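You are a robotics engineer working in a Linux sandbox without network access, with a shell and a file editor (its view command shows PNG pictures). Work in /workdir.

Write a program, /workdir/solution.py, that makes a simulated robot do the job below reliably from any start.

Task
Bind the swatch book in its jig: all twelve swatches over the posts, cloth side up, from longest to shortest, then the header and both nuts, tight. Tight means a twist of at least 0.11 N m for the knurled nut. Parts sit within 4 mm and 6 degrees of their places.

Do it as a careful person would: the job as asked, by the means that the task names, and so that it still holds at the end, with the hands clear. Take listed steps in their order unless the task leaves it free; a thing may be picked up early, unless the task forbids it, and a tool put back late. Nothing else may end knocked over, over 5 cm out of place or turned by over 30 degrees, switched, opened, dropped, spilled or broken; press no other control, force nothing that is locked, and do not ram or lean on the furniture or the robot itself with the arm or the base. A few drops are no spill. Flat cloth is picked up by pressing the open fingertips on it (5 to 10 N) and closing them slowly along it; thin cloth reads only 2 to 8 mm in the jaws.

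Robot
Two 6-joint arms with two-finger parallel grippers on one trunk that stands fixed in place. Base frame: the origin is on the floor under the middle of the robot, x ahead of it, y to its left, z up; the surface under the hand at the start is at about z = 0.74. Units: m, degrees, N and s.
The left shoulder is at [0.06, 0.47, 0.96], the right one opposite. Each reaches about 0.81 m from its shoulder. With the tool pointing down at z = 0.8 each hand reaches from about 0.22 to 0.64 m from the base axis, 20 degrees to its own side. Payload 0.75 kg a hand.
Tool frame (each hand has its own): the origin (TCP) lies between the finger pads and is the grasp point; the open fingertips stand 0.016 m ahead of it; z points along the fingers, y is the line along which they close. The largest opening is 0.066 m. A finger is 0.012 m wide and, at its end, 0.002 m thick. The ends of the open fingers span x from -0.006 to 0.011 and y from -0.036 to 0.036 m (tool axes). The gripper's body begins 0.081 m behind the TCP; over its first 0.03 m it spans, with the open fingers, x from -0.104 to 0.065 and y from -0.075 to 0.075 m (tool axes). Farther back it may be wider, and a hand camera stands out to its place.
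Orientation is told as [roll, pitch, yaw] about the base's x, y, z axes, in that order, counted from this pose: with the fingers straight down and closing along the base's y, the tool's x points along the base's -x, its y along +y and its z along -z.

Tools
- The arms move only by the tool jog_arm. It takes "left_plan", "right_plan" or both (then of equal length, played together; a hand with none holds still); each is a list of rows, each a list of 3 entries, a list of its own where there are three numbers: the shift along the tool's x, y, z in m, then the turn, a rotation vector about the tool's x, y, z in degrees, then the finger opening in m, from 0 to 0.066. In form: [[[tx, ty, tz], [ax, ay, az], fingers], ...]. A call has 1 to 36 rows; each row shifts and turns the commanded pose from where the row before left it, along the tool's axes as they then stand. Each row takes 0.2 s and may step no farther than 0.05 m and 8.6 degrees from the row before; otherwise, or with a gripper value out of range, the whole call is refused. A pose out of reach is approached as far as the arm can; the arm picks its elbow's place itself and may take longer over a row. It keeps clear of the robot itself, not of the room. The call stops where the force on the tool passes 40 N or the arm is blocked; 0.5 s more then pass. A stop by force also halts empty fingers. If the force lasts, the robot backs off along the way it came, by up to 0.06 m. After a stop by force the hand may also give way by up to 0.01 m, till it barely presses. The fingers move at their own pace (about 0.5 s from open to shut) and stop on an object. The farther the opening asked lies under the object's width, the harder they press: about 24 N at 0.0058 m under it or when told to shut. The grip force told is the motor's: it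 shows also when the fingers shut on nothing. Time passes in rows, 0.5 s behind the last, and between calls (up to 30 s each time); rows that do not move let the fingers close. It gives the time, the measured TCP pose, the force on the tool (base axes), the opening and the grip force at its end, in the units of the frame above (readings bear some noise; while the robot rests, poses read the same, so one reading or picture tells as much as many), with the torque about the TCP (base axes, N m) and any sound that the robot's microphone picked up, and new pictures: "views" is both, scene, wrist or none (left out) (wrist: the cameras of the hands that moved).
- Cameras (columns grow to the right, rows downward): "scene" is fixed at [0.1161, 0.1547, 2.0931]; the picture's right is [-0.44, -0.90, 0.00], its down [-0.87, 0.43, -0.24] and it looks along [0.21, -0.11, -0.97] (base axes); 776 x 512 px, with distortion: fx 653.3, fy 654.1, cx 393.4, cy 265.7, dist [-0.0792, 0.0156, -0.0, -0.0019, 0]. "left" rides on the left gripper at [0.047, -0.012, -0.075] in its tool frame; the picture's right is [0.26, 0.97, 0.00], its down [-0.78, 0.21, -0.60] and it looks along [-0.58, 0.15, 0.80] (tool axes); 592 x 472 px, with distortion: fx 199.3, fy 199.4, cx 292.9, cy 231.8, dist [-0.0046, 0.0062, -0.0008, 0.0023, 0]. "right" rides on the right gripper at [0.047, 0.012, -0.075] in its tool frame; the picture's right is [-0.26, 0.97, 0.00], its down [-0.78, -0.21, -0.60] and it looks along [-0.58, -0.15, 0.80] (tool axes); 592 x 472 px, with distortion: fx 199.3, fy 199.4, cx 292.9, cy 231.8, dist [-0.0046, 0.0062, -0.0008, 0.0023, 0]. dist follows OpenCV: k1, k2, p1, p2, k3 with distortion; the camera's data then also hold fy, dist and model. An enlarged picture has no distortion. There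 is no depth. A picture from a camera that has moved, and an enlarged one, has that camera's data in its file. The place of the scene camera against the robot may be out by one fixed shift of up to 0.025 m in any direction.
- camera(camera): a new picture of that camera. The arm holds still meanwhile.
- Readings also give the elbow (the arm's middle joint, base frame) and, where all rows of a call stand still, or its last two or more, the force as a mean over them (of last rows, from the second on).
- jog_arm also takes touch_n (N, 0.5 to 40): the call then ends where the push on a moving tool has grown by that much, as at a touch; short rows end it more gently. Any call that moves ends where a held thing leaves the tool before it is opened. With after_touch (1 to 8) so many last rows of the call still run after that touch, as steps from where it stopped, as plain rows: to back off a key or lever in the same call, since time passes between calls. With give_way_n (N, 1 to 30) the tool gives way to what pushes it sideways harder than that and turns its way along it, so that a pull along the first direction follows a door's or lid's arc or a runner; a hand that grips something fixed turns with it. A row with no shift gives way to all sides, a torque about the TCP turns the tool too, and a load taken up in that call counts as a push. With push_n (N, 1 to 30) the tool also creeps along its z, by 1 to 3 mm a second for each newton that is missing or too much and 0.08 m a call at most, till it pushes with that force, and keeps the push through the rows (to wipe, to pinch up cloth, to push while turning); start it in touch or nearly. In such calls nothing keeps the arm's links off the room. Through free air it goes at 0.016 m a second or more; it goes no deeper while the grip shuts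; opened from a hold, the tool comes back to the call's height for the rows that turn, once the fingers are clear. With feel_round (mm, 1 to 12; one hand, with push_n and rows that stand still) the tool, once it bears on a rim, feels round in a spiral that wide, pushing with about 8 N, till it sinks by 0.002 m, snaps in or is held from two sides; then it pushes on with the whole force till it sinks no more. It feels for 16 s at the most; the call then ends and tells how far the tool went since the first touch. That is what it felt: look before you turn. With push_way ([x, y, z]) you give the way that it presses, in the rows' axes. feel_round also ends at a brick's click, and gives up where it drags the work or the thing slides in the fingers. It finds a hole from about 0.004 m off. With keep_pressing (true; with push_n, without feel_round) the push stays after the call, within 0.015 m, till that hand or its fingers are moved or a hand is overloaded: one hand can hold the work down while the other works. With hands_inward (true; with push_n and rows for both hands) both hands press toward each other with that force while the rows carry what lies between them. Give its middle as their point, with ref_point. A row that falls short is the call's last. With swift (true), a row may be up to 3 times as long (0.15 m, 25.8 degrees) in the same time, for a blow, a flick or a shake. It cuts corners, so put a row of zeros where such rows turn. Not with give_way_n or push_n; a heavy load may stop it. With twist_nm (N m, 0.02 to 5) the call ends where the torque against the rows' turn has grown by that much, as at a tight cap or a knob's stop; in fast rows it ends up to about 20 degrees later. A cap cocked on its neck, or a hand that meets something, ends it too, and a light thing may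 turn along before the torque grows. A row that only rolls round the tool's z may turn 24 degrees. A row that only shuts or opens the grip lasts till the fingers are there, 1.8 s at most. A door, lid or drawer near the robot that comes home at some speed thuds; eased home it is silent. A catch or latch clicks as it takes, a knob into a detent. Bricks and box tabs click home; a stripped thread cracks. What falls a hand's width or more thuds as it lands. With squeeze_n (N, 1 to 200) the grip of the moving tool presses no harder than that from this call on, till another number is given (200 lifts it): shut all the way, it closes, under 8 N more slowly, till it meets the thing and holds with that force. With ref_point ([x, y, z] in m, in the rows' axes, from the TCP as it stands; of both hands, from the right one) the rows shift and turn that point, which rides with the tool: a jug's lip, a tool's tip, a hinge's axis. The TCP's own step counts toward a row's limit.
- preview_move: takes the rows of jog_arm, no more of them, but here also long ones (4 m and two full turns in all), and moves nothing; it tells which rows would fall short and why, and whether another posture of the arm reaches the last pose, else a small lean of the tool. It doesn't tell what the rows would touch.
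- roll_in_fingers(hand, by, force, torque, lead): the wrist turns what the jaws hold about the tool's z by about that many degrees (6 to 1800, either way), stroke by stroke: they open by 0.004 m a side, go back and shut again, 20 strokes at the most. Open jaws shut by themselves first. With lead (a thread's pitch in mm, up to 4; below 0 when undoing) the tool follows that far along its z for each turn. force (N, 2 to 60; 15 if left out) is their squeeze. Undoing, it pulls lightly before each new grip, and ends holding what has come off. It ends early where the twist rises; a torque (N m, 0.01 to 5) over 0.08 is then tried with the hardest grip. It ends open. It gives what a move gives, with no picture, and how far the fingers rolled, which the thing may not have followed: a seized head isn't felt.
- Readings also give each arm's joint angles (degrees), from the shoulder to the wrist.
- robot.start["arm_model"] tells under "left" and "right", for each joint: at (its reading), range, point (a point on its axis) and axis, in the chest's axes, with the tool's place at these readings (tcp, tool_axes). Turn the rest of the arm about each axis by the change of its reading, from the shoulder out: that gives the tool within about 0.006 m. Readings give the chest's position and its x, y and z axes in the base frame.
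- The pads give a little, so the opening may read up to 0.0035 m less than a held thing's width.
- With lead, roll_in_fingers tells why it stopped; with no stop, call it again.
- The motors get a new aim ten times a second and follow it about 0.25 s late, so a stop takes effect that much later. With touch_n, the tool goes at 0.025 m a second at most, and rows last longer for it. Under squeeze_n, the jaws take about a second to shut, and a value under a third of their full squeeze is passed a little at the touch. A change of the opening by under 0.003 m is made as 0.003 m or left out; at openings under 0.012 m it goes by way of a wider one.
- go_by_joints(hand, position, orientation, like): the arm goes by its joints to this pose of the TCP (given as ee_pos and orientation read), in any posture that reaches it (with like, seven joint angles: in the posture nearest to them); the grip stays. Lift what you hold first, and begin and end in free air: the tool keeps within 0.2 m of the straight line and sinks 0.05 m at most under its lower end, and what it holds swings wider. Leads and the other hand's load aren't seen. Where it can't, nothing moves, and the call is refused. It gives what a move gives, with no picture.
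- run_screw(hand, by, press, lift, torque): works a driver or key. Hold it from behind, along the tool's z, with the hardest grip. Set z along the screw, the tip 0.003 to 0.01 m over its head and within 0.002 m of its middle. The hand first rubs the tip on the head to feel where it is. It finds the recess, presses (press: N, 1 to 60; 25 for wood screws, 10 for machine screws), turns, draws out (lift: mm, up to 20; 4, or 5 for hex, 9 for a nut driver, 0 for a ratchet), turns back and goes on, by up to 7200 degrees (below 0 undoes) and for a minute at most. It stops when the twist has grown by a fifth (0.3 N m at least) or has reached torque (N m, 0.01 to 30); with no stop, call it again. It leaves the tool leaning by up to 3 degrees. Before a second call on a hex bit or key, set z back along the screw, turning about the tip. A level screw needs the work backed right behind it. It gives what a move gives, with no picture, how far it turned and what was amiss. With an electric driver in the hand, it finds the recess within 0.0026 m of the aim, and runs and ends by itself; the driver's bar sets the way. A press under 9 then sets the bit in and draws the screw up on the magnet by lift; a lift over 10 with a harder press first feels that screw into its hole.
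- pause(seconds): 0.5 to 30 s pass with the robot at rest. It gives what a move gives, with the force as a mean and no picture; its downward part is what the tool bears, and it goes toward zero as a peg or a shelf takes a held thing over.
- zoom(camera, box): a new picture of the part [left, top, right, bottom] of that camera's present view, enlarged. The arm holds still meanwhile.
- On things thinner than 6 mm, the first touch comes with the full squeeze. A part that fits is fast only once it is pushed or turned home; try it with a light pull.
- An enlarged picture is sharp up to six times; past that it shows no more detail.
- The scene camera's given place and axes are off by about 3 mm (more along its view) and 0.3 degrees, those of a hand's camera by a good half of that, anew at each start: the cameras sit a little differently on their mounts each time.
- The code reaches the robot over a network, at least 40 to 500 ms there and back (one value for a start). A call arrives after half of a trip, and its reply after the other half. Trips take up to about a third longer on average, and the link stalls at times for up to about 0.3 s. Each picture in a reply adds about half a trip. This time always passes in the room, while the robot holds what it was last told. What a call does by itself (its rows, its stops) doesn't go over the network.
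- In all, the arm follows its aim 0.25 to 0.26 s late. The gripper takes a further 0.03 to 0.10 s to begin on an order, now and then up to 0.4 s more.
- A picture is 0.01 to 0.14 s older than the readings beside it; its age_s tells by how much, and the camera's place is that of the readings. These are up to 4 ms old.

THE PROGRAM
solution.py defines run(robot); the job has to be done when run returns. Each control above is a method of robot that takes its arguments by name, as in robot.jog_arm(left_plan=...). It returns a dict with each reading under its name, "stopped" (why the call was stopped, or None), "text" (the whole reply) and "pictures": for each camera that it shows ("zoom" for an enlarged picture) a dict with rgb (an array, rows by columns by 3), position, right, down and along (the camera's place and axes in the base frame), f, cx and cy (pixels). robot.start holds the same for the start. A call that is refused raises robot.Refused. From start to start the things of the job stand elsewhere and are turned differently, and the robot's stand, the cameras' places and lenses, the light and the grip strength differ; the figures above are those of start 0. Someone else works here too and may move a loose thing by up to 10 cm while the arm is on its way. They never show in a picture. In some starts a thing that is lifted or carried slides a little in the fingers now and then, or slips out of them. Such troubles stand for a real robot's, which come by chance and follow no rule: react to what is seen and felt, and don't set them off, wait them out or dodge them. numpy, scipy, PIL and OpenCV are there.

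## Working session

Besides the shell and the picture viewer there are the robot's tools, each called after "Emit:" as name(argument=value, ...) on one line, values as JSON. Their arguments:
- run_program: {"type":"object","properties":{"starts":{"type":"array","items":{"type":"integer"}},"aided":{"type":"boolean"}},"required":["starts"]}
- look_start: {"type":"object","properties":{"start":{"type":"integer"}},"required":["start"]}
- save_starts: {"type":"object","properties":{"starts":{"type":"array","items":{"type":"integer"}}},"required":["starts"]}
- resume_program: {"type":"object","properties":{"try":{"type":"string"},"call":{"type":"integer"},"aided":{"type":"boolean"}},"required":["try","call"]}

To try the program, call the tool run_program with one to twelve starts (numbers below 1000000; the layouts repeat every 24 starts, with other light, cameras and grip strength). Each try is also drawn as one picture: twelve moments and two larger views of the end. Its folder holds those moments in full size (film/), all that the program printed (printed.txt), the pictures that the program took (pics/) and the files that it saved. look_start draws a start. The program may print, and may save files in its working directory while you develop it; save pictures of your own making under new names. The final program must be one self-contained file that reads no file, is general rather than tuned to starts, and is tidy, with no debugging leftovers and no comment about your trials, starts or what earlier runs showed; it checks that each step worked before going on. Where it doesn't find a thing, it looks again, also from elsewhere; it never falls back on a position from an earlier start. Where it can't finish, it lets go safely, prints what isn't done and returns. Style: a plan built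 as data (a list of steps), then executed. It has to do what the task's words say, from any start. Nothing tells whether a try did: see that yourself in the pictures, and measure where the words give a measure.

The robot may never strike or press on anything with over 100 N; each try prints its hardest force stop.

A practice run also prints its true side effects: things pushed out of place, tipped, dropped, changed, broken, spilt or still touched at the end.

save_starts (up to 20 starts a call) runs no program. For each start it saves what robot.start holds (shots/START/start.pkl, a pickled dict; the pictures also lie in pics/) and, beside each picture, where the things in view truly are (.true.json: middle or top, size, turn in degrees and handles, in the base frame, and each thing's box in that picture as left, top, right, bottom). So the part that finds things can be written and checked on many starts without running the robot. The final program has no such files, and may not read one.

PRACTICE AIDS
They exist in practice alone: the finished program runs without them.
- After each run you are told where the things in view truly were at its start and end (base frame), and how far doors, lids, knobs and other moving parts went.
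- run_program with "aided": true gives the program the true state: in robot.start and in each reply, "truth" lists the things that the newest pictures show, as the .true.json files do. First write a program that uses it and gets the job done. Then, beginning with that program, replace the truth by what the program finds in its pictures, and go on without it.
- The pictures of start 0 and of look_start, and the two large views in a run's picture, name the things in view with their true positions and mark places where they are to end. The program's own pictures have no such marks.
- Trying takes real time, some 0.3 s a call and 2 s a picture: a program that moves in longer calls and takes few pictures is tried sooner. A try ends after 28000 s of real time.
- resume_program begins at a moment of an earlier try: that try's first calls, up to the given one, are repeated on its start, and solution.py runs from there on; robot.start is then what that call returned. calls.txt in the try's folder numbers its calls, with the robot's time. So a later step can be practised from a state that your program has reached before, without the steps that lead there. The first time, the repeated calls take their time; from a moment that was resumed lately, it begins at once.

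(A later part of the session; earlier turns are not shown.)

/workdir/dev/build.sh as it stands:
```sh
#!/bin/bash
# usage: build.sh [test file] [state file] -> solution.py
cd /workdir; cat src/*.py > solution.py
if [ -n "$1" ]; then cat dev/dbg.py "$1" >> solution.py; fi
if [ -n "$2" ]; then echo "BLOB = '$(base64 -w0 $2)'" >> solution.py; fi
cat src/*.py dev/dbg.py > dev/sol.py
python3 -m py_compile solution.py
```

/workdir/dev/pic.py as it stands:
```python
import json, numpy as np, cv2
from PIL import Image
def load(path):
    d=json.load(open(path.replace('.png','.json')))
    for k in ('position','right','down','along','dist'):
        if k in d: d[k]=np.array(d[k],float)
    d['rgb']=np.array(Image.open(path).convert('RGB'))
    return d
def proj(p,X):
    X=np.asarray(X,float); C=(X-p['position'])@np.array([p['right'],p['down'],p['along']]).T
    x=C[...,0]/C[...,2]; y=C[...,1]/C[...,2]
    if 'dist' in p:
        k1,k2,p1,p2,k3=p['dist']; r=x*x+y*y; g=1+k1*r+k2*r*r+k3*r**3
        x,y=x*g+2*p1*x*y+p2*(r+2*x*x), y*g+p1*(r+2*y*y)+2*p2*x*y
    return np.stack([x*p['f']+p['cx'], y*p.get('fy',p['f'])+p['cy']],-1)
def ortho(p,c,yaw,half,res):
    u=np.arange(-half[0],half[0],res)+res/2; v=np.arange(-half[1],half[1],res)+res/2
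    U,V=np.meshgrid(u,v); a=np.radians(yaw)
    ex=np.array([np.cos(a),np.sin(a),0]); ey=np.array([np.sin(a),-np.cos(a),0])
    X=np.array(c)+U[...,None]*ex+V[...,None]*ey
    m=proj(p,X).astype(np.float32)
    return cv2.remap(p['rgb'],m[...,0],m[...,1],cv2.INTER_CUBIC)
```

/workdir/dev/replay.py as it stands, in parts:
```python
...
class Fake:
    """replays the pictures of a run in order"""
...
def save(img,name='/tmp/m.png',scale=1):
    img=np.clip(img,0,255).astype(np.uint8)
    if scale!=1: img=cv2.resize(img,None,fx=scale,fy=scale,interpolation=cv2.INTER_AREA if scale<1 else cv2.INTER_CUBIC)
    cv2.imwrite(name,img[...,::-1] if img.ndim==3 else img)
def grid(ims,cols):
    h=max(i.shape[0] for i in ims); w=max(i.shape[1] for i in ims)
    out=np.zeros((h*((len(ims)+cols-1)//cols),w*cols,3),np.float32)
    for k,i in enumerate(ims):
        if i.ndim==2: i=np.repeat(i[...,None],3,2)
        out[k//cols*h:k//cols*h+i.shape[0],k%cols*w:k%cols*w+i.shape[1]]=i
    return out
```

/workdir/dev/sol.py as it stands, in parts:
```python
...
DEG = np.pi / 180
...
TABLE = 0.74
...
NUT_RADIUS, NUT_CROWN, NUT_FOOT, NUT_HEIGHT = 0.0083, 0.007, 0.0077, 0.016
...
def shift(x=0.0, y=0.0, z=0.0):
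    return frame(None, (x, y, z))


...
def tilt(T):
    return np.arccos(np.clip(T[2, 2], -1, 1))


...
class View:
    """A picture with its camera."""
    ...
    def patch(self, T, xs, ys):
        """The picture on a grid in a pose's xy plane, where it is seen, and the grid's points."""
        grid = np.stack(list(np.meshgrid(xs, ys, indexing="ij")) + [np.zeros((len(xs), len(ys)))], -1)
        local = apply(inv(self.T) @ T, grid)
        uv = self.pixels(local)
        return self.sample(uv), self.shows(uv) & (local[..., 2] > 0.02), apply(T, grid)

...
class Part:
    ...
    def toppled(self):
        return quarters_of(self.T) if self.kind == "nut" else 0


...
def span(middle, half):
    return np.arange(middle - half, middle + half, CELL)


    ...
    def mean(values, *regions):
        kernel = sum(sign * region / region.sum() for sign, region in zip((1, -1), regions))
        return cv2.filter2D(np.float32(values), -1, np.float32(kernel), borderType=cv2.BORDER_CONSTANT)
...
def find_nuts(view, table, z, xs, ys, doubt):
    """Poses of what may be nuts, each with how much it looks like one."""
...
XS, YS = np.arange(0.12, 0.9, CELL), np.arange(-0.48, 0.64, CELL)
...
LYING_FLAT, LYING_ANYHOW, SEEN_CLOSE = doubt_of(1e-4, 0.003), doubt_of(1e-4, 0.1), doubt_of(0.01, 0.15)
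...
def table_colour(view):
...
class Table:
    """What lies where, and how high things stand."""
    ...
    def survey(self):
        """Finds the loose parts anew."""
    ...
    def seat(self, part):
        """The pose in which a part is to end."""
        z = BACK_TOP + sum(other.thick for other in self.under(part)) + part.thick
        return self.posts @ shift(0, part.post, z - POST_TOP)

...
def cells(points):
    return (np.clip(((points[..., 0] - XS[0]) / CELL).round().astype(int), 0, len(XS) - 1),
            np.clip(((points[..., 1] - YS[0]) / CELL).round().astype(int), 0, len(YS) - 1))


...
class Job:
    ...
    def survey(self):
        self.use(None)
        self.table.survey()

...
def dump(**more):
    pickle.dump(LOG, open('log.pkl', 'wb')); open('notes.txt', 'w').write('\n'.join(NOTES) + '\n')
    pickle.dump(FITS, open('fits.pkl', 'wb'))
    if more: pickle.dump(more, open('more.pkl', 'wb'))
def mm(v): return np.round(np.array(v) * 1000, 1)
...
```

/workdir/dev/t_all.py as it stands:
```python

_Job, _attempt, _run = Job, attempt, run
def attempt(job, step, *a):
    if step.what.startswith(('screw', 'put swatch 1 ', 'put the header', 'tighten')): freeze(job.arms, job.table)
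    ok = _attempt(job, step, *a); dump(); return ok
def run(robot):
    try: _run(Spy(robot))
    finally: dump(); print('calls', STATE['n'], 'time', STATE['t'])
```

```bash
cd /workdir && cat src/e_survey.py
```

```text
# ---------------------------------------------------------------- the table, seen from above

XS, YS = np.arange(0.12, 0.9, CELL), np.arange(-0.48, 0.64, CELL)
CARD_SLOPE, TRUNK_FRONT = 2.0, 0.165
LYING_FLAT, LYING_ANYHOW, SEEN_CLOSE = doubt_of(1e-4, 0.003), doubt_of(1e-4, 0.1), doubt_of(0.01, 0.15)


def overhead_view(robot):
    """One sharp picture of the work area, as the scene camera would take it looking straight down."""
    whole, plane = View(robot.camera(camera="scene")["pictures"]["scene"]), shift(z=RIBS)
    base, seen, _ = whole.patch(plane, XS, YS)
    total = np.float32(seen[..., None]) * 1e-3
    img = base * total
    for x in (0.32, 0.62):
        for y in (-0.27, 0.07, 0.41):
            corners = [(x + i * 0.19, y + j * 0.21, TABLE) for i in (-1, 1) for j in (-1, 1)]
            tile, shown, _ = enlarged(robot, "scene", whole, np.array(corners)).patch(plane, XS, YS)
            both = np.float32(shown & seen)[..., None]
            exposure = (cv2.blur(base * both, (61, 61)) + 0.1) / (cv2.blur(tile * both, (61, 61)) + 0.1)
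            share = cv2.distanceTransform(np.uint8(shown), cv2.DIST_L1, 3)[..., None]
            img, total = img + tile * exposure * share, total + share
    x, y, z = whole.T[:3, 3]
    return View(dict(rgb=img / (total + 1e-9), f=(z - RIBS) / CELL, cx=(y - YS[0]) / CELL, cy=(x - XS[0]) / CELL,
                     position=(x, y, z), right=(0, 1, 0), down=(1, 0, 0), along=-UP))


def like_table(ratio, slack=1.0):
    red, green, blue = np.moveaxis(np.log(ratio + 0.01), -1, 0)
    return (abs(red - green) < 0.09 * slack) & (abs(blue - green) < 0.13 * slack) & (green > -0.6) & (green < 0.35)


def table_colour(view):
    colours, seen, _ = view.patch(shift(z=TABLE), span(0.52, 0.25)[::4], span(0.07, 0.42)[::4])
    colours = colours[seen]
    colour = np.median(colours, axis=0)
    for slack in (2, 1):
        colour = np.median(colours[like_table(colours / colour, slack)], axis=0)
    return colour


def tint_of(colour, table):
    return np.zeros(3) if colour is None else np.log(colour / table + 0.2)


def find_card(view, table):
    """The outline of the leaning instruction card and the two ends of its foot; None if there is none."""
    values, _, points = view.patch(shift(z=TABLE), XS, YS)
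    pale = cv2.morphologyEx(np.uint8((values / table)[..., 2] > 1.55), cv2.MORPH_CLOSE, np.ones((4, 4)))
    labels, _ = ndimage.label(pale)
    areas = np.bincount(labels.ravel())[1:] * CELL ** 2
    if areas.max(initial=0) < 0.012:
        return None
    hull = cv2.convexHull(np.float32(points[labels == 1 + np.argmax(areas)][:, :2]))
    hull = cv2.approxPolyDP(hull, 0.004, True)[:, 0].astype(float)
    ends = max(zip(hull, np.roll(hull, 1, axis=0)), key=lambda e: abs(e[0][1] - e[1][1]) - 2 * (e[0][0] + e[1][0]))
    return np.c_[hull, np.full(len(hull), TABLE)], sorted(ends, key=lambda p: p[1])


def find_posts(view, table):
    """The pose of the posts' tips, from the back of the book in its jig."""
    values, seen, points = view.patch(shift(z=BACK_TOP), XS, YS)
    match, T = rectangles(navy(values / table) * seen, points, BACK_LENGTH, BACK_WIDTH, np.arange(-15, 16, 3) * DEG)[0]
    if match < 0.6:
        return None
    like = likeness(view.colour(T, span(0, 0.05), span(0, 0.02)))
    fit = fit_pose(view, lambda pose: [(box_outline(BACK_LENGTH / 2, -BACK_LENGTH / 2, BACK_WIDTH / 2), like, 0.0003)],
                   T, [0.01, 0.01, 1e-4, 1e-4, 1e-4, 0.05], 0.003)
    return fit.T @ shift(POSTS_AHEAD, 0, POST_TOP - BACK_TOP)


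def jig_bodies(grow=0.0):
    """Base plate, rim and posts, in the frame of the posts' tips."""
    boxes = [np.array([(i * (x + grow) - POSTS_AHEAD, j * (y + grow), z - POST_TOP) for i in (-1, 1) for j in (-1, 1) for z in (TABLE, top)])
             for x, y, top in ((0.112, 0.054, 0.748), (0.107, 0.049, RIBS))]
    return boxes + [post_corners(y, grow) for y in (-HOLE_Y, HOLE_Y)]


def post_corners(y, grow=0.0):
    return np.vstack([arc((0, y, z), POST_RADIUS + grow, 8)[:, :3] for z in (grow, BACK_TOP - POST_TOP)])


def seen_at_height(T, eye, z):
    """A pose, moved along the line of sight to this height."""
    ray = T[:3, 3] - eye
    return shift(*ray * (z - T[2, 3]) / ray[2]) @ T


def to_fit_colour(view, table, part):
    """Level poses in which a flat part would best cover what there is of its colour."""
    values, seen, points = view.patch(shift(z=RIBS + 0.015), XS, YS)
    ratio = cv2.GaussianBlur(values, (0, 0), 1) / table
    if part.kind == "header":
        own, white = navy(ratio), None
    elif part.tint is None:
        return []
    else:
        off = np.log(ratio + 0.2) - part.tint
        own = np.exp(-(np.linalg.norm(off - 0.6 * off.mean(-1, keepdims=True), axis=-1) / 0.22) ** 2)
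        white = np.clip((ratio[..., 2] - 1.5) / 0.2, 0, 1) * seen
    found = rectangles(own * seen, points, part.length, WIDTH, np.arange(0, 360, 9) * DEG, white)
    return [T @ shift(*-part.middle()) for match, T in found[:4] if match > 0.35]


def come_to_rest(part, T, eye, ground, tips):
    """The pose of a flat part that lies on the points of the ground and the tips which it hides from the eye at this pose."""
    middle, hidden = levelled(T) @ shift(*part.middle()), []
    for points, margin in ((ground, -0.003), (tips, 0.01)):
        x, y, _ = apply(inv(middle), eye + (points - eye) * (middle[2, 3] - eye[2]) / (points[:, 2:] - eye[2])).T
        hidden.append(np.c_[x, y, points[:, 2]][(abs(x) < part.length / 2 + margin) & (abs(y) < WIDTH / 2 + margin)])
    x, y, z = np.vstack(hidden + [(0, 0, TABLE)]).T
    ahead, aside, height = linprog((0, 0, 1), -np.c_[x, y, np.ones_like(x)], -z, bounds=[(-0.7, 0.7)] * 2 + [(0, None)]).x
    origin, front, left = (seen_at_height(middle @ shift(x, y), eye, height + part.thick + ahead * x + aside * y)[:3, 3]
                           for x, y in ((0, 0), (0.02, 0), (0, 0.02)))
    along, up = unit(front - origin), unit(np.cross(front - origin, left - origin))
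    return frame(np.c_[along, np.cross(up, along), up], origin) @ shift(*-part.middle())


def lies_at(part, T, place):
    return np.linalg.norm(apply(T, part.middle()) - apply(place, part.middle())) < 0.006


class Table:
    """What lies where, and how high things stand."""

    def __init__(self, robot):
        self.robot = robot
        self.swatches = [Part("swatch", "swatch %d" % (i + 1), length, SWATCH_THICK) for i, length in enumerate(SWATCH_LENGTHS)]
        self.header = Part("header", "the header", HEADER_LENGTH, HEADER_THICK)
        self.nuts = [Part("nut", "the %s nut" % name, 2 * NUT_RADIUS, NUT_HEIGHT, post) for name, post in (("left", HOLE_Y), ("right", -HOLE_Y))]
        self.parts = self.swatches + [self.header] + self.nuts
        self.posts = self.card = self.overhead = self.fixed = None
        self.top, self.bare = np.ones((len(XS), len(YS)), bool), np.zeros((len(XS), len(YS)), bool)
        self.slots = []           # the middles of the places where swatches lay on ribs
        self.lift = None          # what has to be added to the told height of the scene camera

    def swatch_of(self, length, tint=None):
        """The swatch that a length and a colour fit best; the colours are learnt as the swatches are first seen."""
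        def mismatch(part):
            by_colour = 1 if tint is None or part.tint is None else np.linalg.norm(tint - part.tint) / 0.12
            return by_colour + np.log1p(((part.length - length) / 0.004) ** 2)
        return min(self.swatches, key=mismatch)

    def from_above(self):
        """The view from above, with the colour of the table; the arms have to be out of the way."""
        view = overhead_view(self.robot)
        if self.lift is None:
            lengths = [length for _, length in find_swatches(view, RIBS + SWATCH_THICK, XS, YS, LYING_FLAT)]
            if len(lengths) < 4:
                raise Trouble("the swatches are not to be seen")
            true = sum(self.swatch_of(length).length for length in lengths)
            self.lift = (true / sum(lengths) - 1) * (view.T[2, 3] - RIBS)
        view.T[2, 3] += self.lift
        return view, table_colour(view)

    def survey(self):
        """Finds the loose parts anew."""
        view, colour = self.overhead = self.from_above()
        self.card = find_card(view, colour)
        if self.card:
            view.cover(self.card[0])
        if self.posts is None:
            self.posts = find_posts(view, colour)
        if self.posts is None:
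            raise Trouble("the jig is not to be seen")
        before = {part: part.T for part in self.parts if not part.placed}
        for part in before:
            part.T = None
        for doubt in (LYING_FLAT, LYING_ANYHOW):
            self.spot(view, colour, XS, YS, doubt)
        if self.fixed is not None:
            self.compare(view, colour, before)
        self.map_heights()

    def compare(self, view, colour, before):
        """Works out on what the parts that have moved have come to lie. A flat part that does not show may be covered."""
        eye, moved = view.T[:3, 3], {}
        for part in before:
            seen, part.T = part.T, before[part] if part.T is None and part.kind != "nut" else None
            for T in (T for other, T in before.items() if T is not None and other.length == part.length):
                if seen is not None and lies_at(part, seen_at_height(seen, eye, T[2, 3]), T):
                    part.T = seen_at_height(seen, eye, T[2, 3]) if tilt(T) < 2.5 * DEG else T
            if part.T is None:
                moved[part] = seen
        for part, seen in moved.items():
            if part.kind != "nut":
                part.T = self.place_of(view, part, to_fit_colour(view, colour, part) if seen is None else [seen])
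            elif seen is not None:
                part.T = seen_at_height(seen, eye, np.percentile(self.heights(part)[cells(apply(seen, part.footprint()))], 70) + part.thick)
            note("  moved", part.name, seen is not None, part.T is not None and show(part.T))

    def place_of(self, view, part, outlines):
        """The pose of a flat part that shows at one of these outlines, on the ground or leaning on the posts; None if none fits."""
        ground = np.stack(list(np.meshgrid(XS, YS, indexing="ij")) + [self.heights(part)], -1)[::3, ::3].reshape(-1, 3)
        tips = apply(self.posts, [(0, -HOLE_Y, 0), (0, HOLE_Y, 0)])
        fits = [locate(view, part, come_to_rest(part, T, view.T[:3, 3], ground, tips[:count]), doubt_of(1e-4, 0.03), 0.012)
                for T in outlines for count in (0, 2)]
        note("  place", part.name, ["%.2f/%.0f" % (merit(fit), tilt(fit.T) / DEG) for fit in fits])
        best = max(fits, key=merit, default=None)
        return None if best is None or merit(best) < 0.55 else best.T if tilt(best.T) > 2.5 * DEG else levelled(best.T)

    def spot(self, view, colour, xs, ys, doubt):
        """Enters those parts in a picture whose places are not known; small ones may lie on larger ones, too."""
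        missing = any(part.T is None for part in self.swatches)
        for T, length in find_swatches(view, RIBS + SWATCH_THICK, xs, ys, doubt) if missing else []:
            tint = tint_of(cloth_colour(view, T), colour)
            part = self.swatch_of(length, tint)
            if part.T is None:
                part.T, part.tint = T, tint if part.tint is None else part.tint
        hidden = view.covered
        for on_top in (False, True):
            view.covered = hidden.copy()
            for part in self.parts:
                if part.T is not None and not (on_top and part.kind == "swatch"):
                    view.cover(part.corners(0.002), part.T)
            for body in jig_bodies(0.002)[2 * on_top:]:
                view.cover(body, self.posts)
            if self.header.T is None:
                self.header.T = find_header(view, self.header, colour, TABLE + HEADER_THICK, xs, ys, doubt)
            lost = [nut for nut in self.nuts if nut.T is None]
            if lost:
                found = self.likely_nuts(find_nuts(view, colour, TABLE + NUT_HEIGHT, xs, ys, doubt))
                for nut, T in zip(lost, sorted(found[:len(lost)], key=lambda T: -T[1, 3])):
                    nut.T = T
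        view.covered = hidden

    def likely_nuts(self, candidates):
        """The poses that will do, the best first. Less is asked on bare table, where little can be mistaken for a nut."""
        on_table = [(quality + 0.45 * (self.fixed is not None and self.fixed[cells(T[:3, 3])] < TABLE + 0.001), T)
                    for quality, T in candidates if self.top[cells(T[:3, 3])]]
        return [T for quality, T in sorted(on_table, key=lambda pair: -pair[0]) if quality > 1.75]

    def out_of_order(self):
        """The swatches whose cloth does not show, and end, at its place in the stack."""
        (view, colour), wrong = self.from_above(), False

        def tints(x, y):
            return np.array([tint_of(view.colour(self.seat(part), span(HEAD - part.length + x, 0.002), span(y, 0.006)), colour)
                             for part in self.swatches])
        for y in (-0.015, 0.015):
            inside, beyond = tints(0.005, y), tints(-0.005, y)
            places, owners = linear_sum_assignment(((inside[:, None] - [part.tint for part in self.swatches]) ** 2).sum(2))
            wrong |= (places != owners) | (np.linalg.norm(inside - beyond, axis=1) < 0.1)
        return [part for part, amiss in zip(self.swatches, wrong) if amiss]

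    def map_heights(self):
        """Works out how high the fixed things stand; what has once been seen as bare table stays so."""
        view, colour = self.overhead
        view.covered[:] = 0
        pictured = view.patch(shift(z=TABLE), XS, YS)[1]
        for part in self.parts:
            if part.T is not None and part.T[2, 3] - part.thick < TABLE + 0.005:
                view.cover(part.corners(0.003), part.T)
        for body in jig_bodies(0.003):
            view.cover(body, self.posts)
        values, seen, _ = view.patch(shift(z=TABLE), XS, YS)
        plain = like_table(cv2.GaussianBlur(values, (0, 0), 0.8) / colour)
        rise = ndimage.gaussian_filter1d((plain & seen).mean(1), 4, order=1) * (XS < self.posts[0, 3] - BACK_LENGTH)
        plain[:np.argmax(rise * (rise > 0.03))] = False          # short of the table's edge, the floor may look like it
        labels, _ = ndimage.label(cv2.medianBlur(np.uint8(plain | (pictured & ~seen)), 5) | self.bare)
        bare = self.bare = labels == 1 + np.argmax(np.bincount(labels.ravel())[1:])
        outline = cv2.convexHull(cv2.findNonZero(cv2.medianBlur(np.uint8(bare & plain & seen), 5)))
        self.top = cv2.erode(cv2.fillConvexPoly(np.zeros(bare.shape, np.uint8), outline, 1), np.ones((7, 7)))
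        self.fixed = np.float32(np.where(bare | (self.top == 0), TABLE, RIBS))
        self.fixed[XS < TRUNK_FRONT] = TABLE + 0.04
        for body in jig_bodies()[:2]:
            raise_to(self.fixed, apply(self.posts, body))
        if self.card:
            right, left = self.card[1]
            along = unit(left - right)
            x, y = np.meshgrid(XS - right[0], YS - right[1], indexing="ij")
            sideways, behind = x * along[0] + y * along[1], x * along[1] - y * along[0]
            beside = (sideways < -0.01) | (sideways > np.linalg.norm(left - right) + 0.01)
            self.fixed = np.maximum(self.fixed, np.float32(np.where(beside | (behind < 0), TABLE, RIBS + CARD_SLOPE * behind)))

    def resting(self, part):
        """The part's pose, raised if it was measured lower than the ground under it allows."""
        ground = np.percentile(self.fixed[cells(apply(part.T, part.footprint()))], 40)
        return shift(z=max(ground + part.thick / 2 - apply(part.T, part.middle() - UP * part.thick / 2)[2], 0)) @ part.T

    def beneath(self, part, hold):
        """For each other flat part that the fingers would come down on, how far it lies below this one."""
        half = width_in(part, hold) / 2
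        tips = [(x, side * y, 0) for x in (-0.008, 0, 0.008) for y in (half - 0.002, half + 0.005) for side in (-1, 1)]
        tips, gaps = apply(part.T @ level(hold[0, 3], 0, -part.thick, heading(hold)), tips), {}
        for other in self.parts:
            if other is not part and other.T is not None and "nut" not in (part.kind, other.kind):
                x, y, z = (apply(inv(other.T), tips) - other.middle()).T
                over = (abs(x) < other.length / 2) & (abs(y) < WIDTH / 2) & (z > -0.0035)
                if over.any():
                    gaps[other] = max(z[over].min(), 0)
        return gaps

    def on_others(self, part):
        return bool(self.beneath(part, shift(*part.middle())))

    def under(self, part):
        """The flat parts that go over the posts before this one."""
        return [other for other in self.parts[:self.parts.index(part)] if other.kind != "nut"]

    def seat(self, part):
        """The pose in which a part is to end."""
        z = BACK_TOP + sum(other.thick for other in self.under(part)) + part.thick
        return self.posts @ shift(0, part.post, z - POST_TOP)

    def cover_book(self, view, place):
        """Marks the jig, its posts and what is on them as hiding a nut at this place, unless they lie behind it."""
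        bodies = [apply(self.posts, body) for body in jig_bodies(0.0015)[1:]]
        for corners in bodies + [apply(part.T, part.corners(0.001)) for part in self.parts if part.placed]:
            faces = ConvexHull(corners).equations
            if not np.any((faces @ np.r_[place, 1] > 0.006) & (faces @ view.T[:, 3] > 0)):
                view.cover(corners)

    def over_posts(self, part):
        return np.linalg.norm(gap(self.seat(part), part.T)[:2]) < 0.025

    def caught(self, part):
        """Whether a flat part hangs on the posts."""
        off = gap(self.seat(part), part.T)
        return part.kind != "nut" and np.hypot(*off[:2]) < 0.005 and abs(off[5]) < 6 * DEG and part.T[2, 3] - part.thick < POST_TOP - 0.002

    def heights(self, part, in_its_turn=False, without=None):
        """The heights of all but this part: now, or when the parts before it will be in their seats."""
        heights = self.fixed.copy()
        for index, other in enumerate(self.parts):
            T = self.seat(other) if in_its_turn and index < self.parts.index(part) else other.T
            if T is not None and other not in (part, without):
                raise_to(heights, apply(T, other.corners()))
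        return heights


def cells(points):
    return (np.clip(((points[..., 0] - XS[0]) / CELL).round().astype(int), 0, len(XS) - 1),
            np.clip(((points[..., 1] - YS[0]) / CELL).round().astype(int), 0, len(YS) - 1))


def raise_to(heights, corners):
    """Enters a convex body in a height map."""
    inside = cv2.fillConvexPoly(np.zeros(heights.shape, np.uint8), cv2.convexHull(np.int32(cells(corners)[::-1]).T.copy()), 1) > 0
    heights[inside] = np.maximum(heights[inside], corners[:, 2].max())
```

```bash
cd /workdir && cat dev/resurvey.py | head -50; python3 - <<'E'
import glob,json
fs=sorted(glob.glob('runs/052_start335/pics/*.json'),key=lambda f:int(f.split('/')[-1].split('_')[0]))
print(len(fs)); print(json.load(open(fs[5])))
print([f.split('/')[-1][:-5] for f in fs if 'scene' in f])
E
grep -n "" runs/052_start335/calls.txt | awk '{print $2,$4}' | tr '\n' ' ' | cut -c1-10 ; ls runs/052_start335/film
```

```text
"""replays the survey after each forced/real drop from the last frozen state; prints truth vs found. args: run globs"""
import sys,time,re; sys.path.insert(0,'/workdir/dev')
from fits import *
import sol
def one(r):
    out=[]; ims=[]
    log=pickle.load(open(r+'/log.pkl','rb')); calls=[l for l in log if l[1]=='camera' and l[2]['camera']=='scene']
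    S=sorted(int(f.split('_')[-1][:-4]) for f in glob.glob(r+'/state_*.bin'))
    for line in open(r+'/notes.txt'):
        if ' DROP ' not in line: continue
        n=int(line.split()[0]); name=re.search(r'DROP (.*?) \[',line).group(1)
        ks=[i for i,c in enumerate(calls) if c[0]>n]
        if not ks or ks[0]==len(calls)-1: continue
        k=ks[0]; arms,tb=state(r,max(s for s in S if s<=n)); part=[p for p in tb.parts if p.name==name][0]
        tb.robot=Fake(r,surveys(r)[k]); del sol.NOTES[:]; t0=time.time(); tb.survey()
        tr=[t for t in calls[k][3]['truth'] if abs(t['size'][1]-part.length)<.002 and 'nut' not in t['name']]
        first=calls[1][3]['truth']; a0,t0b=state(r,S[0])
        off=np.median([apply(p.T,p.middle())[:2]-t['centre'][:2] for p in t0b.swatches for t in first if abs(t['size'][1]-p.length)<.002],axis=0)
        o='%s:%d %s '%(r[5:].replace('start',''),n,name)
        if tr: t=tr[0]; o+='true z%.0f tilt %d'%(t['centre'][2]*1000,t['tilt'])
        if part.T is not None and tr:
            c=apply(part.T,part.middle()-part.thick/2*UP); o+=' | err %s yaw %.0f tilt %.0f'%(mm(c-np.r_[t['centre'][:2]+off,t['centre'][2]]).round(),wrap(heading(part.T)-(t['yaw']+90)*DEG)/DEG,tilt(part.T)/DEG)
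        o+=' LOST '+str([p.name for p in tb.parts if p.T is None]) if any(p.T is None for p in tb.parts) else ''
        out.append(o+' '+' '.join(x.split('place')[1] for x in sol.NOTES if 'place' in x).replace("'",'')+' %.0fs'%(time.time()-t0))
    return '\n'.join(out)
if __name__=='__main__':
    from multiprocessing import Pool
    cv2.setNumThreads(1)
    for o in Pool(2).imap(one,sorted(sum((glob.glob('runs/'+g) for g in sys.argv[1:]),[]))): print(o,flush=True)
863
{'position': [0.335, 0.1925, 1.7887], 'right': [-0.261, -0.9654, 0.0], 'down': [-0.9467, 0.2559, -0.1958], 'along': [0.189, -0.0511, -0.9806], 'f': 1098.2, 'cx': 248.9, 'cy': 47.8, 'age_s': 0.034}
['000_scene', '003_scene', '060_scene', '188_scene', '606_scene', '624_scene', '631_scene', '653_scene', '660_scene', '678_scene', '685_scene', '707_scene', '714_scene', '740_scene', '747_scene', '765_scene', '772_scene', '790_scene', '797_scene', '815_scene', '822_scene', '852_scene', '859_scene', '890_scene', '897_scene', '915_scene', '922_scene', '940_scene', '947_scene', '969_scene', '976_scene', '994_scene', '1001_scene', '1023_scene', '1030_scene', '1048_scene', '1055_scene', '1092_scene', '1099_scene', '1121_scene', '1128_scene', '1165_scene', '1172_scene', '1190_scene', '1197_scene', '1234_scene', '1241_scene', '1259_scene', '1266_scene', '1296_scene', '1303_scene', '1329_scene', '1336_scene', '1354_scene', '1361_scene', '1383_scene', '1390_scene', '1427_scene', '1434_scene', '1452_scene', '1459_scene', '1496_scene', '1503_scene', '1540_scene', '1547_scene']
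2.0 go_by_
00_0s.png
01_326s.png
02_930s.png
03_1308s.png
04_1578s.png
05_1793s.png
06_1966s.png
07_2144s.png
08_2245s.png
09_2374s.png
10_2487s.png
11_2576s.png
```

```bash
cd /workdir && dev/build.sh dev/t_all.py >/dev/null 2>&1; cp /tmp/final_v3.py solution.py; cat > /tmp/r335.py <<'E'
import sys,time; sys.path.insert(0,'/workdir/dev')
from replay import *
import sol
r='runs/052_start335'
tb=Table(None)
def sv(k):
    tb.robot=Fake(r,k); tb.survey()
    print(k,'posts',mm(tb.posts[:3,3]),[ (n.name,None if n.T is None else (mm(n.T[:3,3]),round(tilt(n.T)/DEG),n.toppled())) for n in tb.nuts], 'hdr',None if tb.header.T is None else mm(tb.header.T[:3,3]))
for k in (3,60,188): sv(k)
for p in tb.swatches+[tb.header]:
    p.T,p.placed=tb.seat(p),True
for k in (606,624): sv(k)
tb.robot=None
pickle.dump(tb,open('/tmp/tb335.pkl','wb'))
save(tb.overhead[0].img if hasattr(tb.overhead[0],'img') else tb.overhead[0].rgb)
E
python3 /tmp/r335.py; ls shots | tr '\n' ' '
```

```text
3 posts [589.  121.2 833. ] [('the left nut', (array([644.2,  50.6, 756. ]), 0, 0)), ('the right nut', None)] hdr [360.3 149.3 750. ]
60 posts [589.  121.2 833. ] [('the left nut', (array([644.2,  50.6, 756. ]), 0, 0)), ('the right nut', None)] hdr [360.3 149.3 750. ]
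188 posts [589.  121.2 833. ] [('the left nut', None), ('the right nut', None)] hdr [360.2 149.3 750. ]
606 posts [589.  121.2 833. ] [('the left nut', None), ('the right nut', None)] hdr [589.  121.2 825. ]
624 posts [589.  121.2 833. ] [('the left nut', None), ('the right nut', None)] hdr [589.  121.2 825. ]
0 1 10 11 12 13 14 15 16 17 18 19 2 20 21 22 23 3 4 5 6 7 8 9 
```

Emit:
save_starts(starts=[335])

```text
shots/335: start.pkl, pics/000_scene.true.json, pics/000_right.true.json, pics/000_left.true.json
```

```bash
cd /workdir; grep -n "def find_nuts" -A62 src/d_parts.py; grep -n "def look_around" -A45 src/*.py | cut -d- -f3- | head -70
```

```text
336:def find_nuts(view, table, z, xs, ys, doubt):
337-    """Poses of what may be nuts, each with how much it looks like one."""
338-    values, seen, points = view.patch(shift(z=z), xs, ys)
339-    red, green, blue = np.moveaxis(values / table, -1, 0)
340-    brass = np.maximum(np.clip(((green - blue) / (green + blue + 0.05) - 0.12) / 0.15, 0, 1) * (red > 0.7 * green) * (green > 0.7),
341-                       np.clip((green - 1.55) / 0.2, 0, 1)) * seen
342-    radius = np.hypot(*np.mgrid[-15:16, -15:16]) * CELL
343-    top, ring = radius < NUT_RADIUS - CELL, (radius > NUT_RADIUS + CELL) & (radius < 0.015)
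344-    score = cv2.filter2D(np.float32(brass), -1, np.float32(top / top.sum() - ring / ring.sum()))
345-    nuts, nut = [], Part("nut", "", 2 * NUT_RADIUS, NUT_HEIGHT)
346-    for at in peaks(score, 0.35, 8, 30):
347-        fit = fit_part(view, nut, level(*points[tuple(at)]), doubt[:3] + [1e-4] * 3, 0.002)
348-        inner, outer = (view.sample(view.project(arc((0, 0, 0), r, 24)[:, :3], fit.T)) for r in (0.005, 0.0105))
349-        contrast = np.percentile(np.linalg.norm(inner - outer, axis=1), 15) / np.linalg.norm(table)
350-        nuts.append((score[tuple(at)] + fit.support[0] + 2 * min(contrast, 0.3), fit.T))
351-    return nuts
352-
353-
src/f_calibrate.py:100:def look_around(arm, table, part):
    """Looks for a part with a hand's camera, from one place after another."""
    for x, y in [(0.25, 0.35), (0.45, 0.35), (0.62, 0.3), (0.52, 0.12), (0.4, -0.02), (0.22, 0.08)]:
        if part.T is None:
            travel(arm, arm.pulled_in(shift(x, arm.side * y, 0.88) @ pointing(0), 0.01))
            view = arm.look()
            x, y = view.T[:2, 3] + 0.1 * view.T[:2, 2]
            table.spot(view, table_colour(view), span(x, 0.18), span(y, 0.18), SEEN_CLOSE)
            table.map_heights()
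```

View /tmp/m.png

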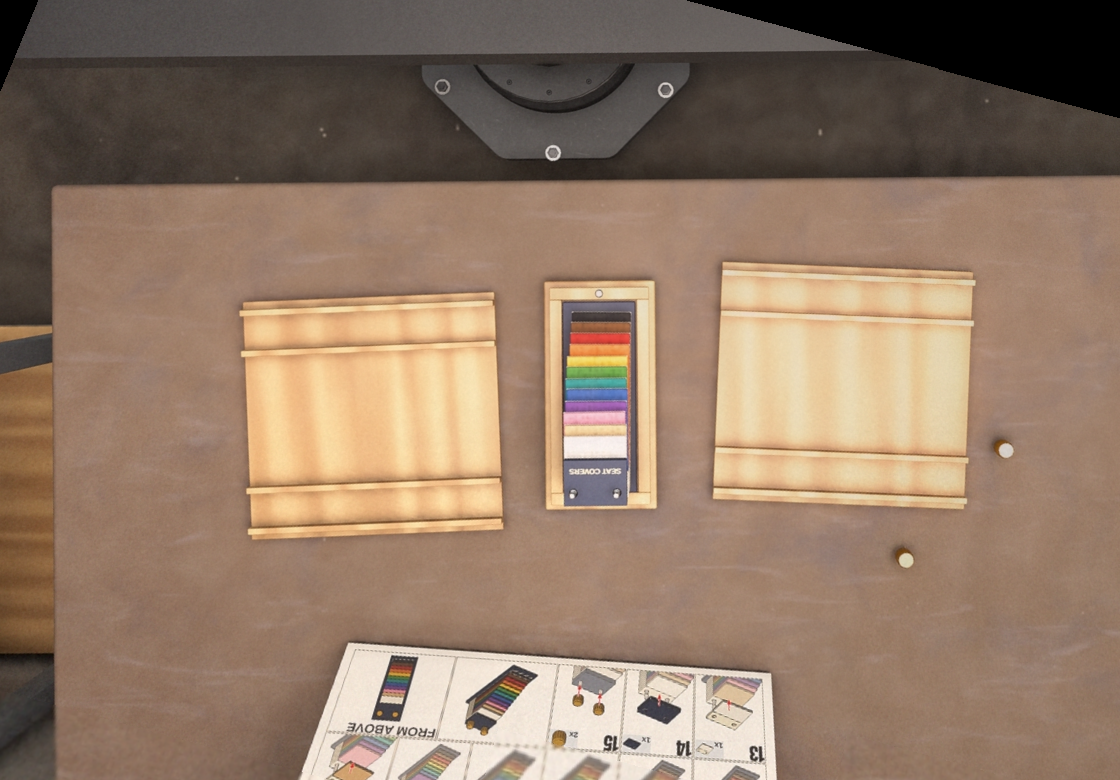

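```bash
cd /workdir && cat > /tmp/r335b.py <<'E'
import sys,time; sys.path.insert(0,'/workdir/dev')
from replay import *
tb=pickle.load(open('/tmp/tb335.pkl','rb'))
view,col=tb.overhead
print('table',col, 'card', tb.card[1] if tb.card else None)
view.covered[:]=0
for q,T in sorted(find_nuts(view,col,TABLE+NUT_HEIGHT,XS,YS,LYING_FLAT),key=lambda p:-p[0])[:8]: print('%.2f'%q,mm(T[:3,3]),tb.top[cells(T[:3,3])],tb.fixed[cells(T[:3,3])])
values,seen,points=view.patch(shift(z=TABLE+NUT_HEIGHT),XS,YS)
for p in ((0.569,0.525),(0.680,0.426)):
    i,j=cells(np.array([*p,0])); print(values[i-2:i+3,j-2:j+3].mean((0,1))/col)
a=values[420:600,870:1040]
save(grid([a,np.float32(tb.top[420:600,870:1040])*255,(tb.fixed[420:600,870:1040]-TABLE)*10000],3),scale=2.5)
E
python3 /tmp/r335b.py
```

```text
table [159.59 128.53 108.43] card [array([ 0.76, -0.13]), array([0.79, 0.29])]
1.50 [786.9 -74.4 756. ] 1 0.7919228
1.42 [615.4 161.3 756. ] 1 0.75401103
1.38 [477.4 139.4 756. ] 1 0.75401103
1.36 [477.6  96.2 756. ] 1 0.75401103
1.29 [614.1 -68.9 756. ] 1 0.754
1.28 [878.2 -95.3 756. ] 1 0.9764478
1.24 [809.6 154.9 756. ] 1 0.80525243
1.22 [615.  -33.2 756. ] 1 0.754
[1.27 1.48 1.63]
[1.14 1.25 1.2 ]
```

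View /tmp/m.png

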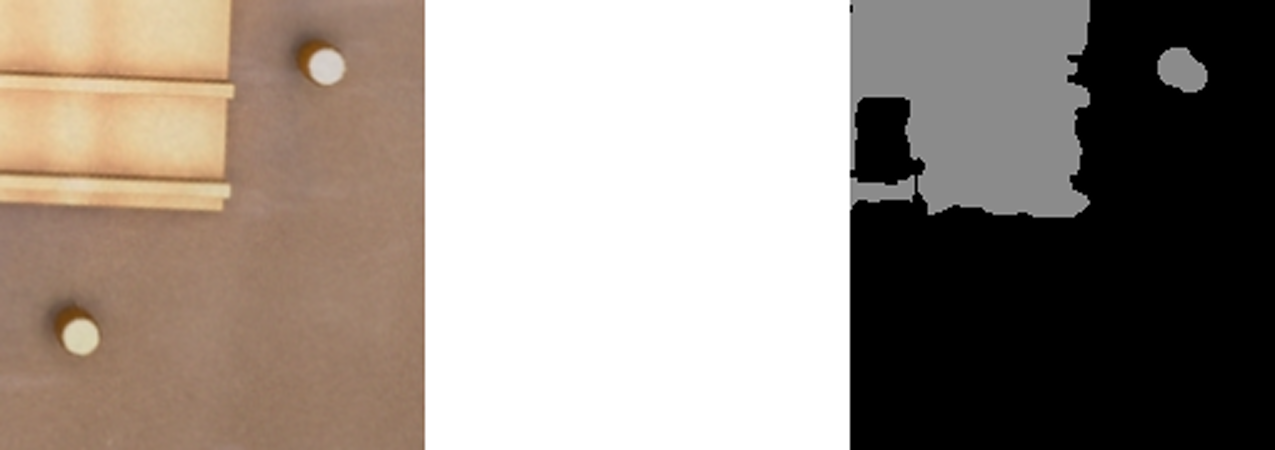

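```bash
cd /workdir && cat > /tmp/r335c.py <<'E'
import sys,time; sys.path.insert(0,'/workdir/dev')
from replay import *
tb=pickle.load(open('/tmp/tb335.pkl','rb'))
fs=sorted(glob.glob('runs/052_start335/pics/*.png'),key=lambda f:int(f.split('/')[-1].split('_')[0]))
ims=[]
for f in fs:
    n=int(f.split('/')[-1].split('_')[0])
    if 612<n<660 and ('left' in f or 'right' in f):
        view=View(load(f)); x,y=view.T[:2,3]+0.1*view.T[:2,2]
        col=table_colour(view)
        c=sorted(find_nuts(view,col,TABLE+NUT_HEIGHT,span(x,.18),span(y,.18),SEEN_CLOSE),key=lambda p:-p[0])
        print(f.split('/')[-1],mm(view.T[:3,3]),col,[('%.2f'%q,mm(T[:3,3]).round().tolist(),float(tb.fixed[cells(T[:3,3])].round(3))) for q,T in c[:3]])
        ims.append(load(f)['rgb'])
save(grid(ims[:6],3),scale=0.75)
E
python3 /tmp/r335c.py; cat dev/nutdet.py | head -50; ls /tmp/*.pkl
```

```text
616_left.png [198.9 344.8 972.4] [168.44 142.24 124.03] []
618_left.png [397.  339.5 971.7] [186.33 157.56 136.82] []
620_left.png [555.2 293.  971.3] [173.06 145.73 125.54] [('1.44', [751.0, 232.0, 765.0], 0.7400000095367432), ('1.40', [767.0, 251.0, 753.0], 0.7400000095367432), ('1.34', [799.0, 263.0, 747.0], 0.7680000066757202)]
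641_left.png [199.9 345.5 972.4] [197.9  167.57 146.37] []
643_left.png [400.2 337.9 972.8] [184.09 155.75 135.15] []
645_left.png [555.5 295.3 970.4] [164.12 138.09 119.06] [('1.51', [763.0, 239.0, 754.0], 0.7400000095367432), ('1.30', [587.0, 174.0, 768.0], 0.7480000257492065), ('1.29', [797.0, 263.0, 747.0], 0.7639999985694885)]
647_left.png [461.6 113.2 972.2] [151.48 126.16 108.64] [('1.59', [460.0, 104.0, 770.0], 0.7540000081062317), ('1.39', [566.0, 156.0, 748.0], 0.7540000081062317), ('1.39', [566.0, 87.0, 744.0], 0.7540000081062317)]
649_left.png [329.6  -5.6 971.7] [173.31 145.56 124.24] [('1.68', [492.0, 108.0, 758.0], 0.7540000081062317), ('1.57', [440.0, 161.0, 759.0], 0.7540000081062317), ('1.40', [416.0, 144.0, 752.0], 0.7540000081062317)]
import sys; sys.path.insert(0,'/workdir/dev')
from fits import *
import sol
D=pickle.load(open('/tmp/overheads.pkl','rb')); rows=[]
for tag,view,colour,posts,tr in D:
    if len(sys.argv)>1 and not any(a in tag for a in sys.argv[1:]): continue
    view.img=np.float32(view.img); view.covered[:]=0
    card=find_card(view,colour)
    if card: view.cover(card[0])
    back=[t for t in tr if 'back' in t['name'] or 'book' in t['name']]
    nuts=[t for t in tr if 'nut' in t['name']]
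    values, seen, points = view.patch(shift(z=TABLE+NUT_HEIGHT), XS, YS)
    red, green, blue = np.moveaxis(values / colour, -1, 0)
    brass = np.maximum(np.clip(((green - blue) / (green + blue + 0.05) - 0.12) / 0.15, 0, 1) * (red > 0.7 * green) * (green > 0.7), np.clip((green - 1.55) / 0.2, 0, 1)) * seen
    radius = np.hypot(*np.mgrid[-15:16, -15:16]) * CELL
    top, ring = radius < NUT_RADIUS - CELL, (radius > NUT_RADIUS + CELL) & (radius < 0.015)
    score = cv2.filter2D(np.float32(brass), -1, np.float32(top / top.sum() - ring / ring.sum()))
    nut=Part("nut", "", 2 * NUT_RADIUS, NUT_HEIGHT); ims=[]
    for at in peaks(score,0.3,8,8):
        fit = fit_part(view, nut, level(*points[tuple(at)]), LYING_FLAT[:3] + [1e-4] * 3, 0.002)
        d=min([np.linalg.norm(np.array(t['centre'][:2])-fit.T[:2,3]) for t in nuts] or [1])
        im=view.patch(level(*points[tuple(at)]),np.arange(.02,-.02,-.0004),np.arange(.02,-.02,-.0004))[0].copy()
        cv2.putText(im,'%.2f %.2f'%(score[tuple(at)],fit.support[0]),(1,10),0,.38,(0,255,0) if d<.03 else (255,0,0),1); ims.append(im)
    ims+=[np.zeros((100,100,3))]*(8-len(ims)); row=np.hstack(ims); cv2.putText(row,tag+' '+str([t['tilt'] for t in nuts]),(1,96),0,.4,(255,255,255),1); rows.append(row)
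save(grid(rows,2),'/tmp/m2.png')
/tmp/c2a.pkl
/tmp/c2b.pkl
/tmp/overheads.pkl
/tmp/refits_header.pkl
/tmp/refits_nut.pkl
/tmp/refits_swatch.pkl
/tmp/tables.pkl
/tmp/tb335.pkl
```

View /tmp/m.png

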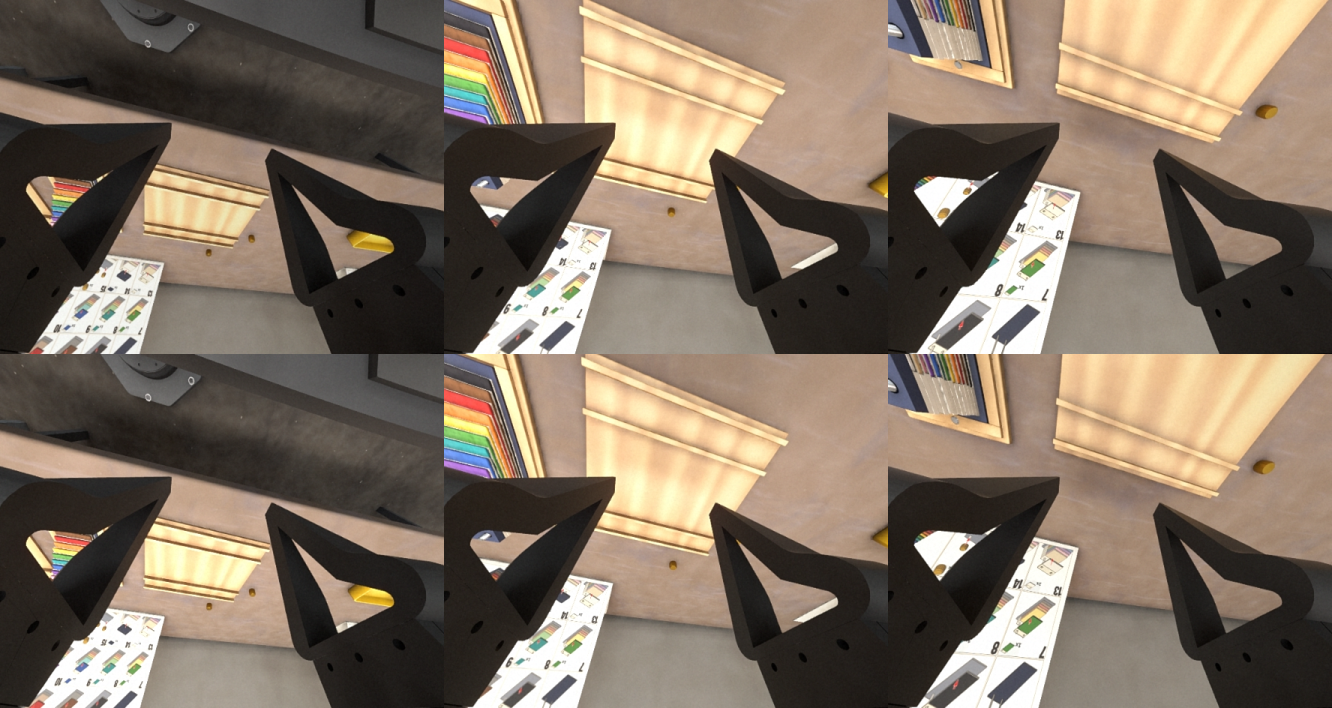

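```bash
cd /workdir && cp -r src /tmp/src_bak13 && grep -n "def cover" -A16 src/b_view.py; grep -n "def patch" -A14 src/b_view.py; grep -n "def project" -A14 src/b_view.py; grep -n "def peaks" -A10 src/*.py | cut -d- -f3-; grep -n "find_nuts\|likely_nuts\|\.spot(" src/*.py; grep -n "def surveys" -A8 dev/fits.py; ls -d runs/04[5-9]* runs/05* | tr '\n' ' '
```

```text
43:    def cover(self, points, T=np.eye(4), margin=0.0):
44-        """Marks the outline of a convex body, as far as it lies before the camera, as hiding what is behind it."""
45-        local, near = apply(inv(self.T) @ T, points), 0.01
46-        front, back = local[local[:, 2] > near, None], local[local[:, 2] <= near]
47-        cuts = front + (back - front) * (near - front[..., 2:]) / (back[:, 2:] - front[..., 2:])
48-        if len(front):
49-            hull = cv2.convexHull(np.clip(self.pixels(np.vstack([front[:, 0], *cuts])), -30000, 30000).round().astype(np.int32))
50-            cv2.fillConvexPoly(self.covered, hull, 1)
51-            if margin >= 1:
52-                cv2.polylines(self.covered, [hull], True, 1, int(2 * margin))
53-
54-    def patch(self, T, xs, ys):
55-        """The picture on a grid in a pose's xy plane, where it is seen, and the grid's points."""
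56-        grid = np.stack(list(np.meshgrid(xs, ys, indexing="ij")) + [np.zeros((len(xs), len(ys)))], -1)
57-        local = apply(inv(self.T) @ T, grid)
58-        uv = self.pixels(local)
59-        return self.sample(uv), self.shows(uv) & (local[..., 2] > 0.02), apply(T, grid)
54:    def patch(self, T, xs, ys):
55-        """The picture on a grid in a pose's xy plane, where it is seen, and the grid's points."""
56-        grid = np.stack(list(np.meshgrid(xs, ys, indexing="ij")) + [np.zeros((len(xs), len(ys)))], -1)
57-        local = apply(inv(self.T) @ T, grid)
58-        uv = self.pixels(local)
59-        return self.sample(uv), self.shows(uv) & (local[..., 2] > 0.02), apply(T, grid)
60-
61-    def colour(self, T, xs, ys):
62-        values, seen, _ = self.patch(T, xs, ys)
63-        return np.median(values[seen], axis=0) if seen.sum() >= 3 else None
64-
65-
66-def whiteness(rgb):
67-    return rgb.min(-1)
68-
25:    def project(self, points, T=np.eye(4)):
26-        return self.pixels(apply(inv(self.T) @ T, points))
27-
28-    def scale(self, point):
29-        """Pixels to the metre at a point."""
30-        return self.focal[0] / max(apply(inv(self.T), point)[2], 1e-3)
31-
32-    def shows(self, uv, margin=2):
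33-        u, v = uv[..., 0], uv[..., 1]
34-        inside = (u > margin) & (u < self.width - 1 - margin) & (v > margin) & (v < self.height - 1 - margin)
35-        rows, cols = np.clip(v, 0, self.height - 1).astype(int), np.clip(u, 0, self.width - 1).astype(int)
36-        return inside & (self.covered[rows, cols] == 0)
37-
38-    def sample(self, uv):
39-        grid = np.asarray(uv, np.float32).reshape(len(uv), -1, 2)
--
103:def project_edges(view, edges, local):
104-    """Place, tangent and outward normal of each edge sample in the picture."""
105-    uv = view.pixels(apply(local, edges[:, :3]))
106-    along = unit(view.pixels(apply(local, edges[:, :3] + 1e-4 * edges[:, 3:6])) - uv)
107-    normal = np.c_[-along[:, 1], along[:, 0]]
108-    outward = view.pixels(apply(local, edges[:, :3] + 1e-4 * edges[:, 6:9])) - uv
109-    return uv, along, normal * np.where((outward * normal).sum(1) < 0, -1, 1)[:, None]
110-
111-
112-def find_edges(view, edges, local, reach, channel):
113-    """Looks across each edge sample for a fall of the channel (for any step, if it has colours)."""
114-    uv, along, normal = project_edges(view, edges, local)
115-    steps = np.arange(-reach - 2, reach + 2.01, 0.5)
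116-    across = uv[:, None] + steps[None, :, None] * normal[:, None]
117-    profile = channel(sum(view.sample(across + k * along[:, None]) for k in (-1.5, 0, 1.5)) / 3)
src/b_view.py:131:def peaks(score, least, apart, most=400):
    score = np.float32(score)
    found = np.argwhere((score == cv2.dilate(score, np.ones((2 * apart + 1,) * 2))) & (score > least))
    return found[np.argsort(-score[tuple(found.T)])][:most]


def align(view, groups, start, reach):
    """The pose, moved across the line of sight to the two places where its edges best meet those of the picture."""
    local = inv(view.T) @ start
    shrink = min(1 / (0.0005 * view.scale(start[:3, 3])), 1.0)
    small = cv2.resize(view.img, None, fx=shrink, fy=shrink, interpolation=cv2.INTER_AREA)
src/d_parts.py:336:def find_nuts(view, table, z, xs, ys, doubt):
src/e_survey.py:169:            self.spot(view, colour, XS, YS, doubt)
src/e_survey.py:221:                found = self.likely_nuts(find_nuts(view, colour, TABLE + NUT_HEIGHT, xs, ys, doubt))
src/e_survey.py:226:    def likely_nuts(self, candidates):
src/f_calibrate.py:107:            table.spot(view, table_colour(view), span(x, 0.18), span(y, 0.18), SEEN_CLOSE)
27:def surveys(run): return [int(f.split('/')[-1].split('_')[0]) for f in pics(run) if 'scene' in f]
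runs/045_start298 runs/046_start300 runs/046_start301 runs/046_start302 runs/046_start303 runs/046_start304 runs/046_start305 runs/046_start306 runs/046_start307 runs/046_start308 runs/046_start309 runs/046_start310 runs/046_start311 runs/047_start312 runs/047_start313 runs/047_start314 runs/047_start315 runs/047_start316 runs/047_start317 runs/047_start318 runs/047_start319 runs/047_start320 runs/047_start321 runs/047_start322 runs/047_start323 runs/048_start300 runs/048_start303 runs/048_start318 runs/049_start318 runs/050_start324 runs/050_start325 runs/050_start326 runs/050_start327 runs/050_start328 runs/050_start329 runs/050_start330 runs/050_start331 runs/050_start332 runs/050_start333 runs/050_start334 runs/050_start342 runs/051_start327 runs/051_start329 runs/052_start335 runs/052_start336 runs/052_start337 runs/052_start338 runs/052_start339 runs/052_start340 runs/052_start341 runs/052_start343 runs/052_start344 runs/052_start345 runs/052_start351 runs/052_start353 
```

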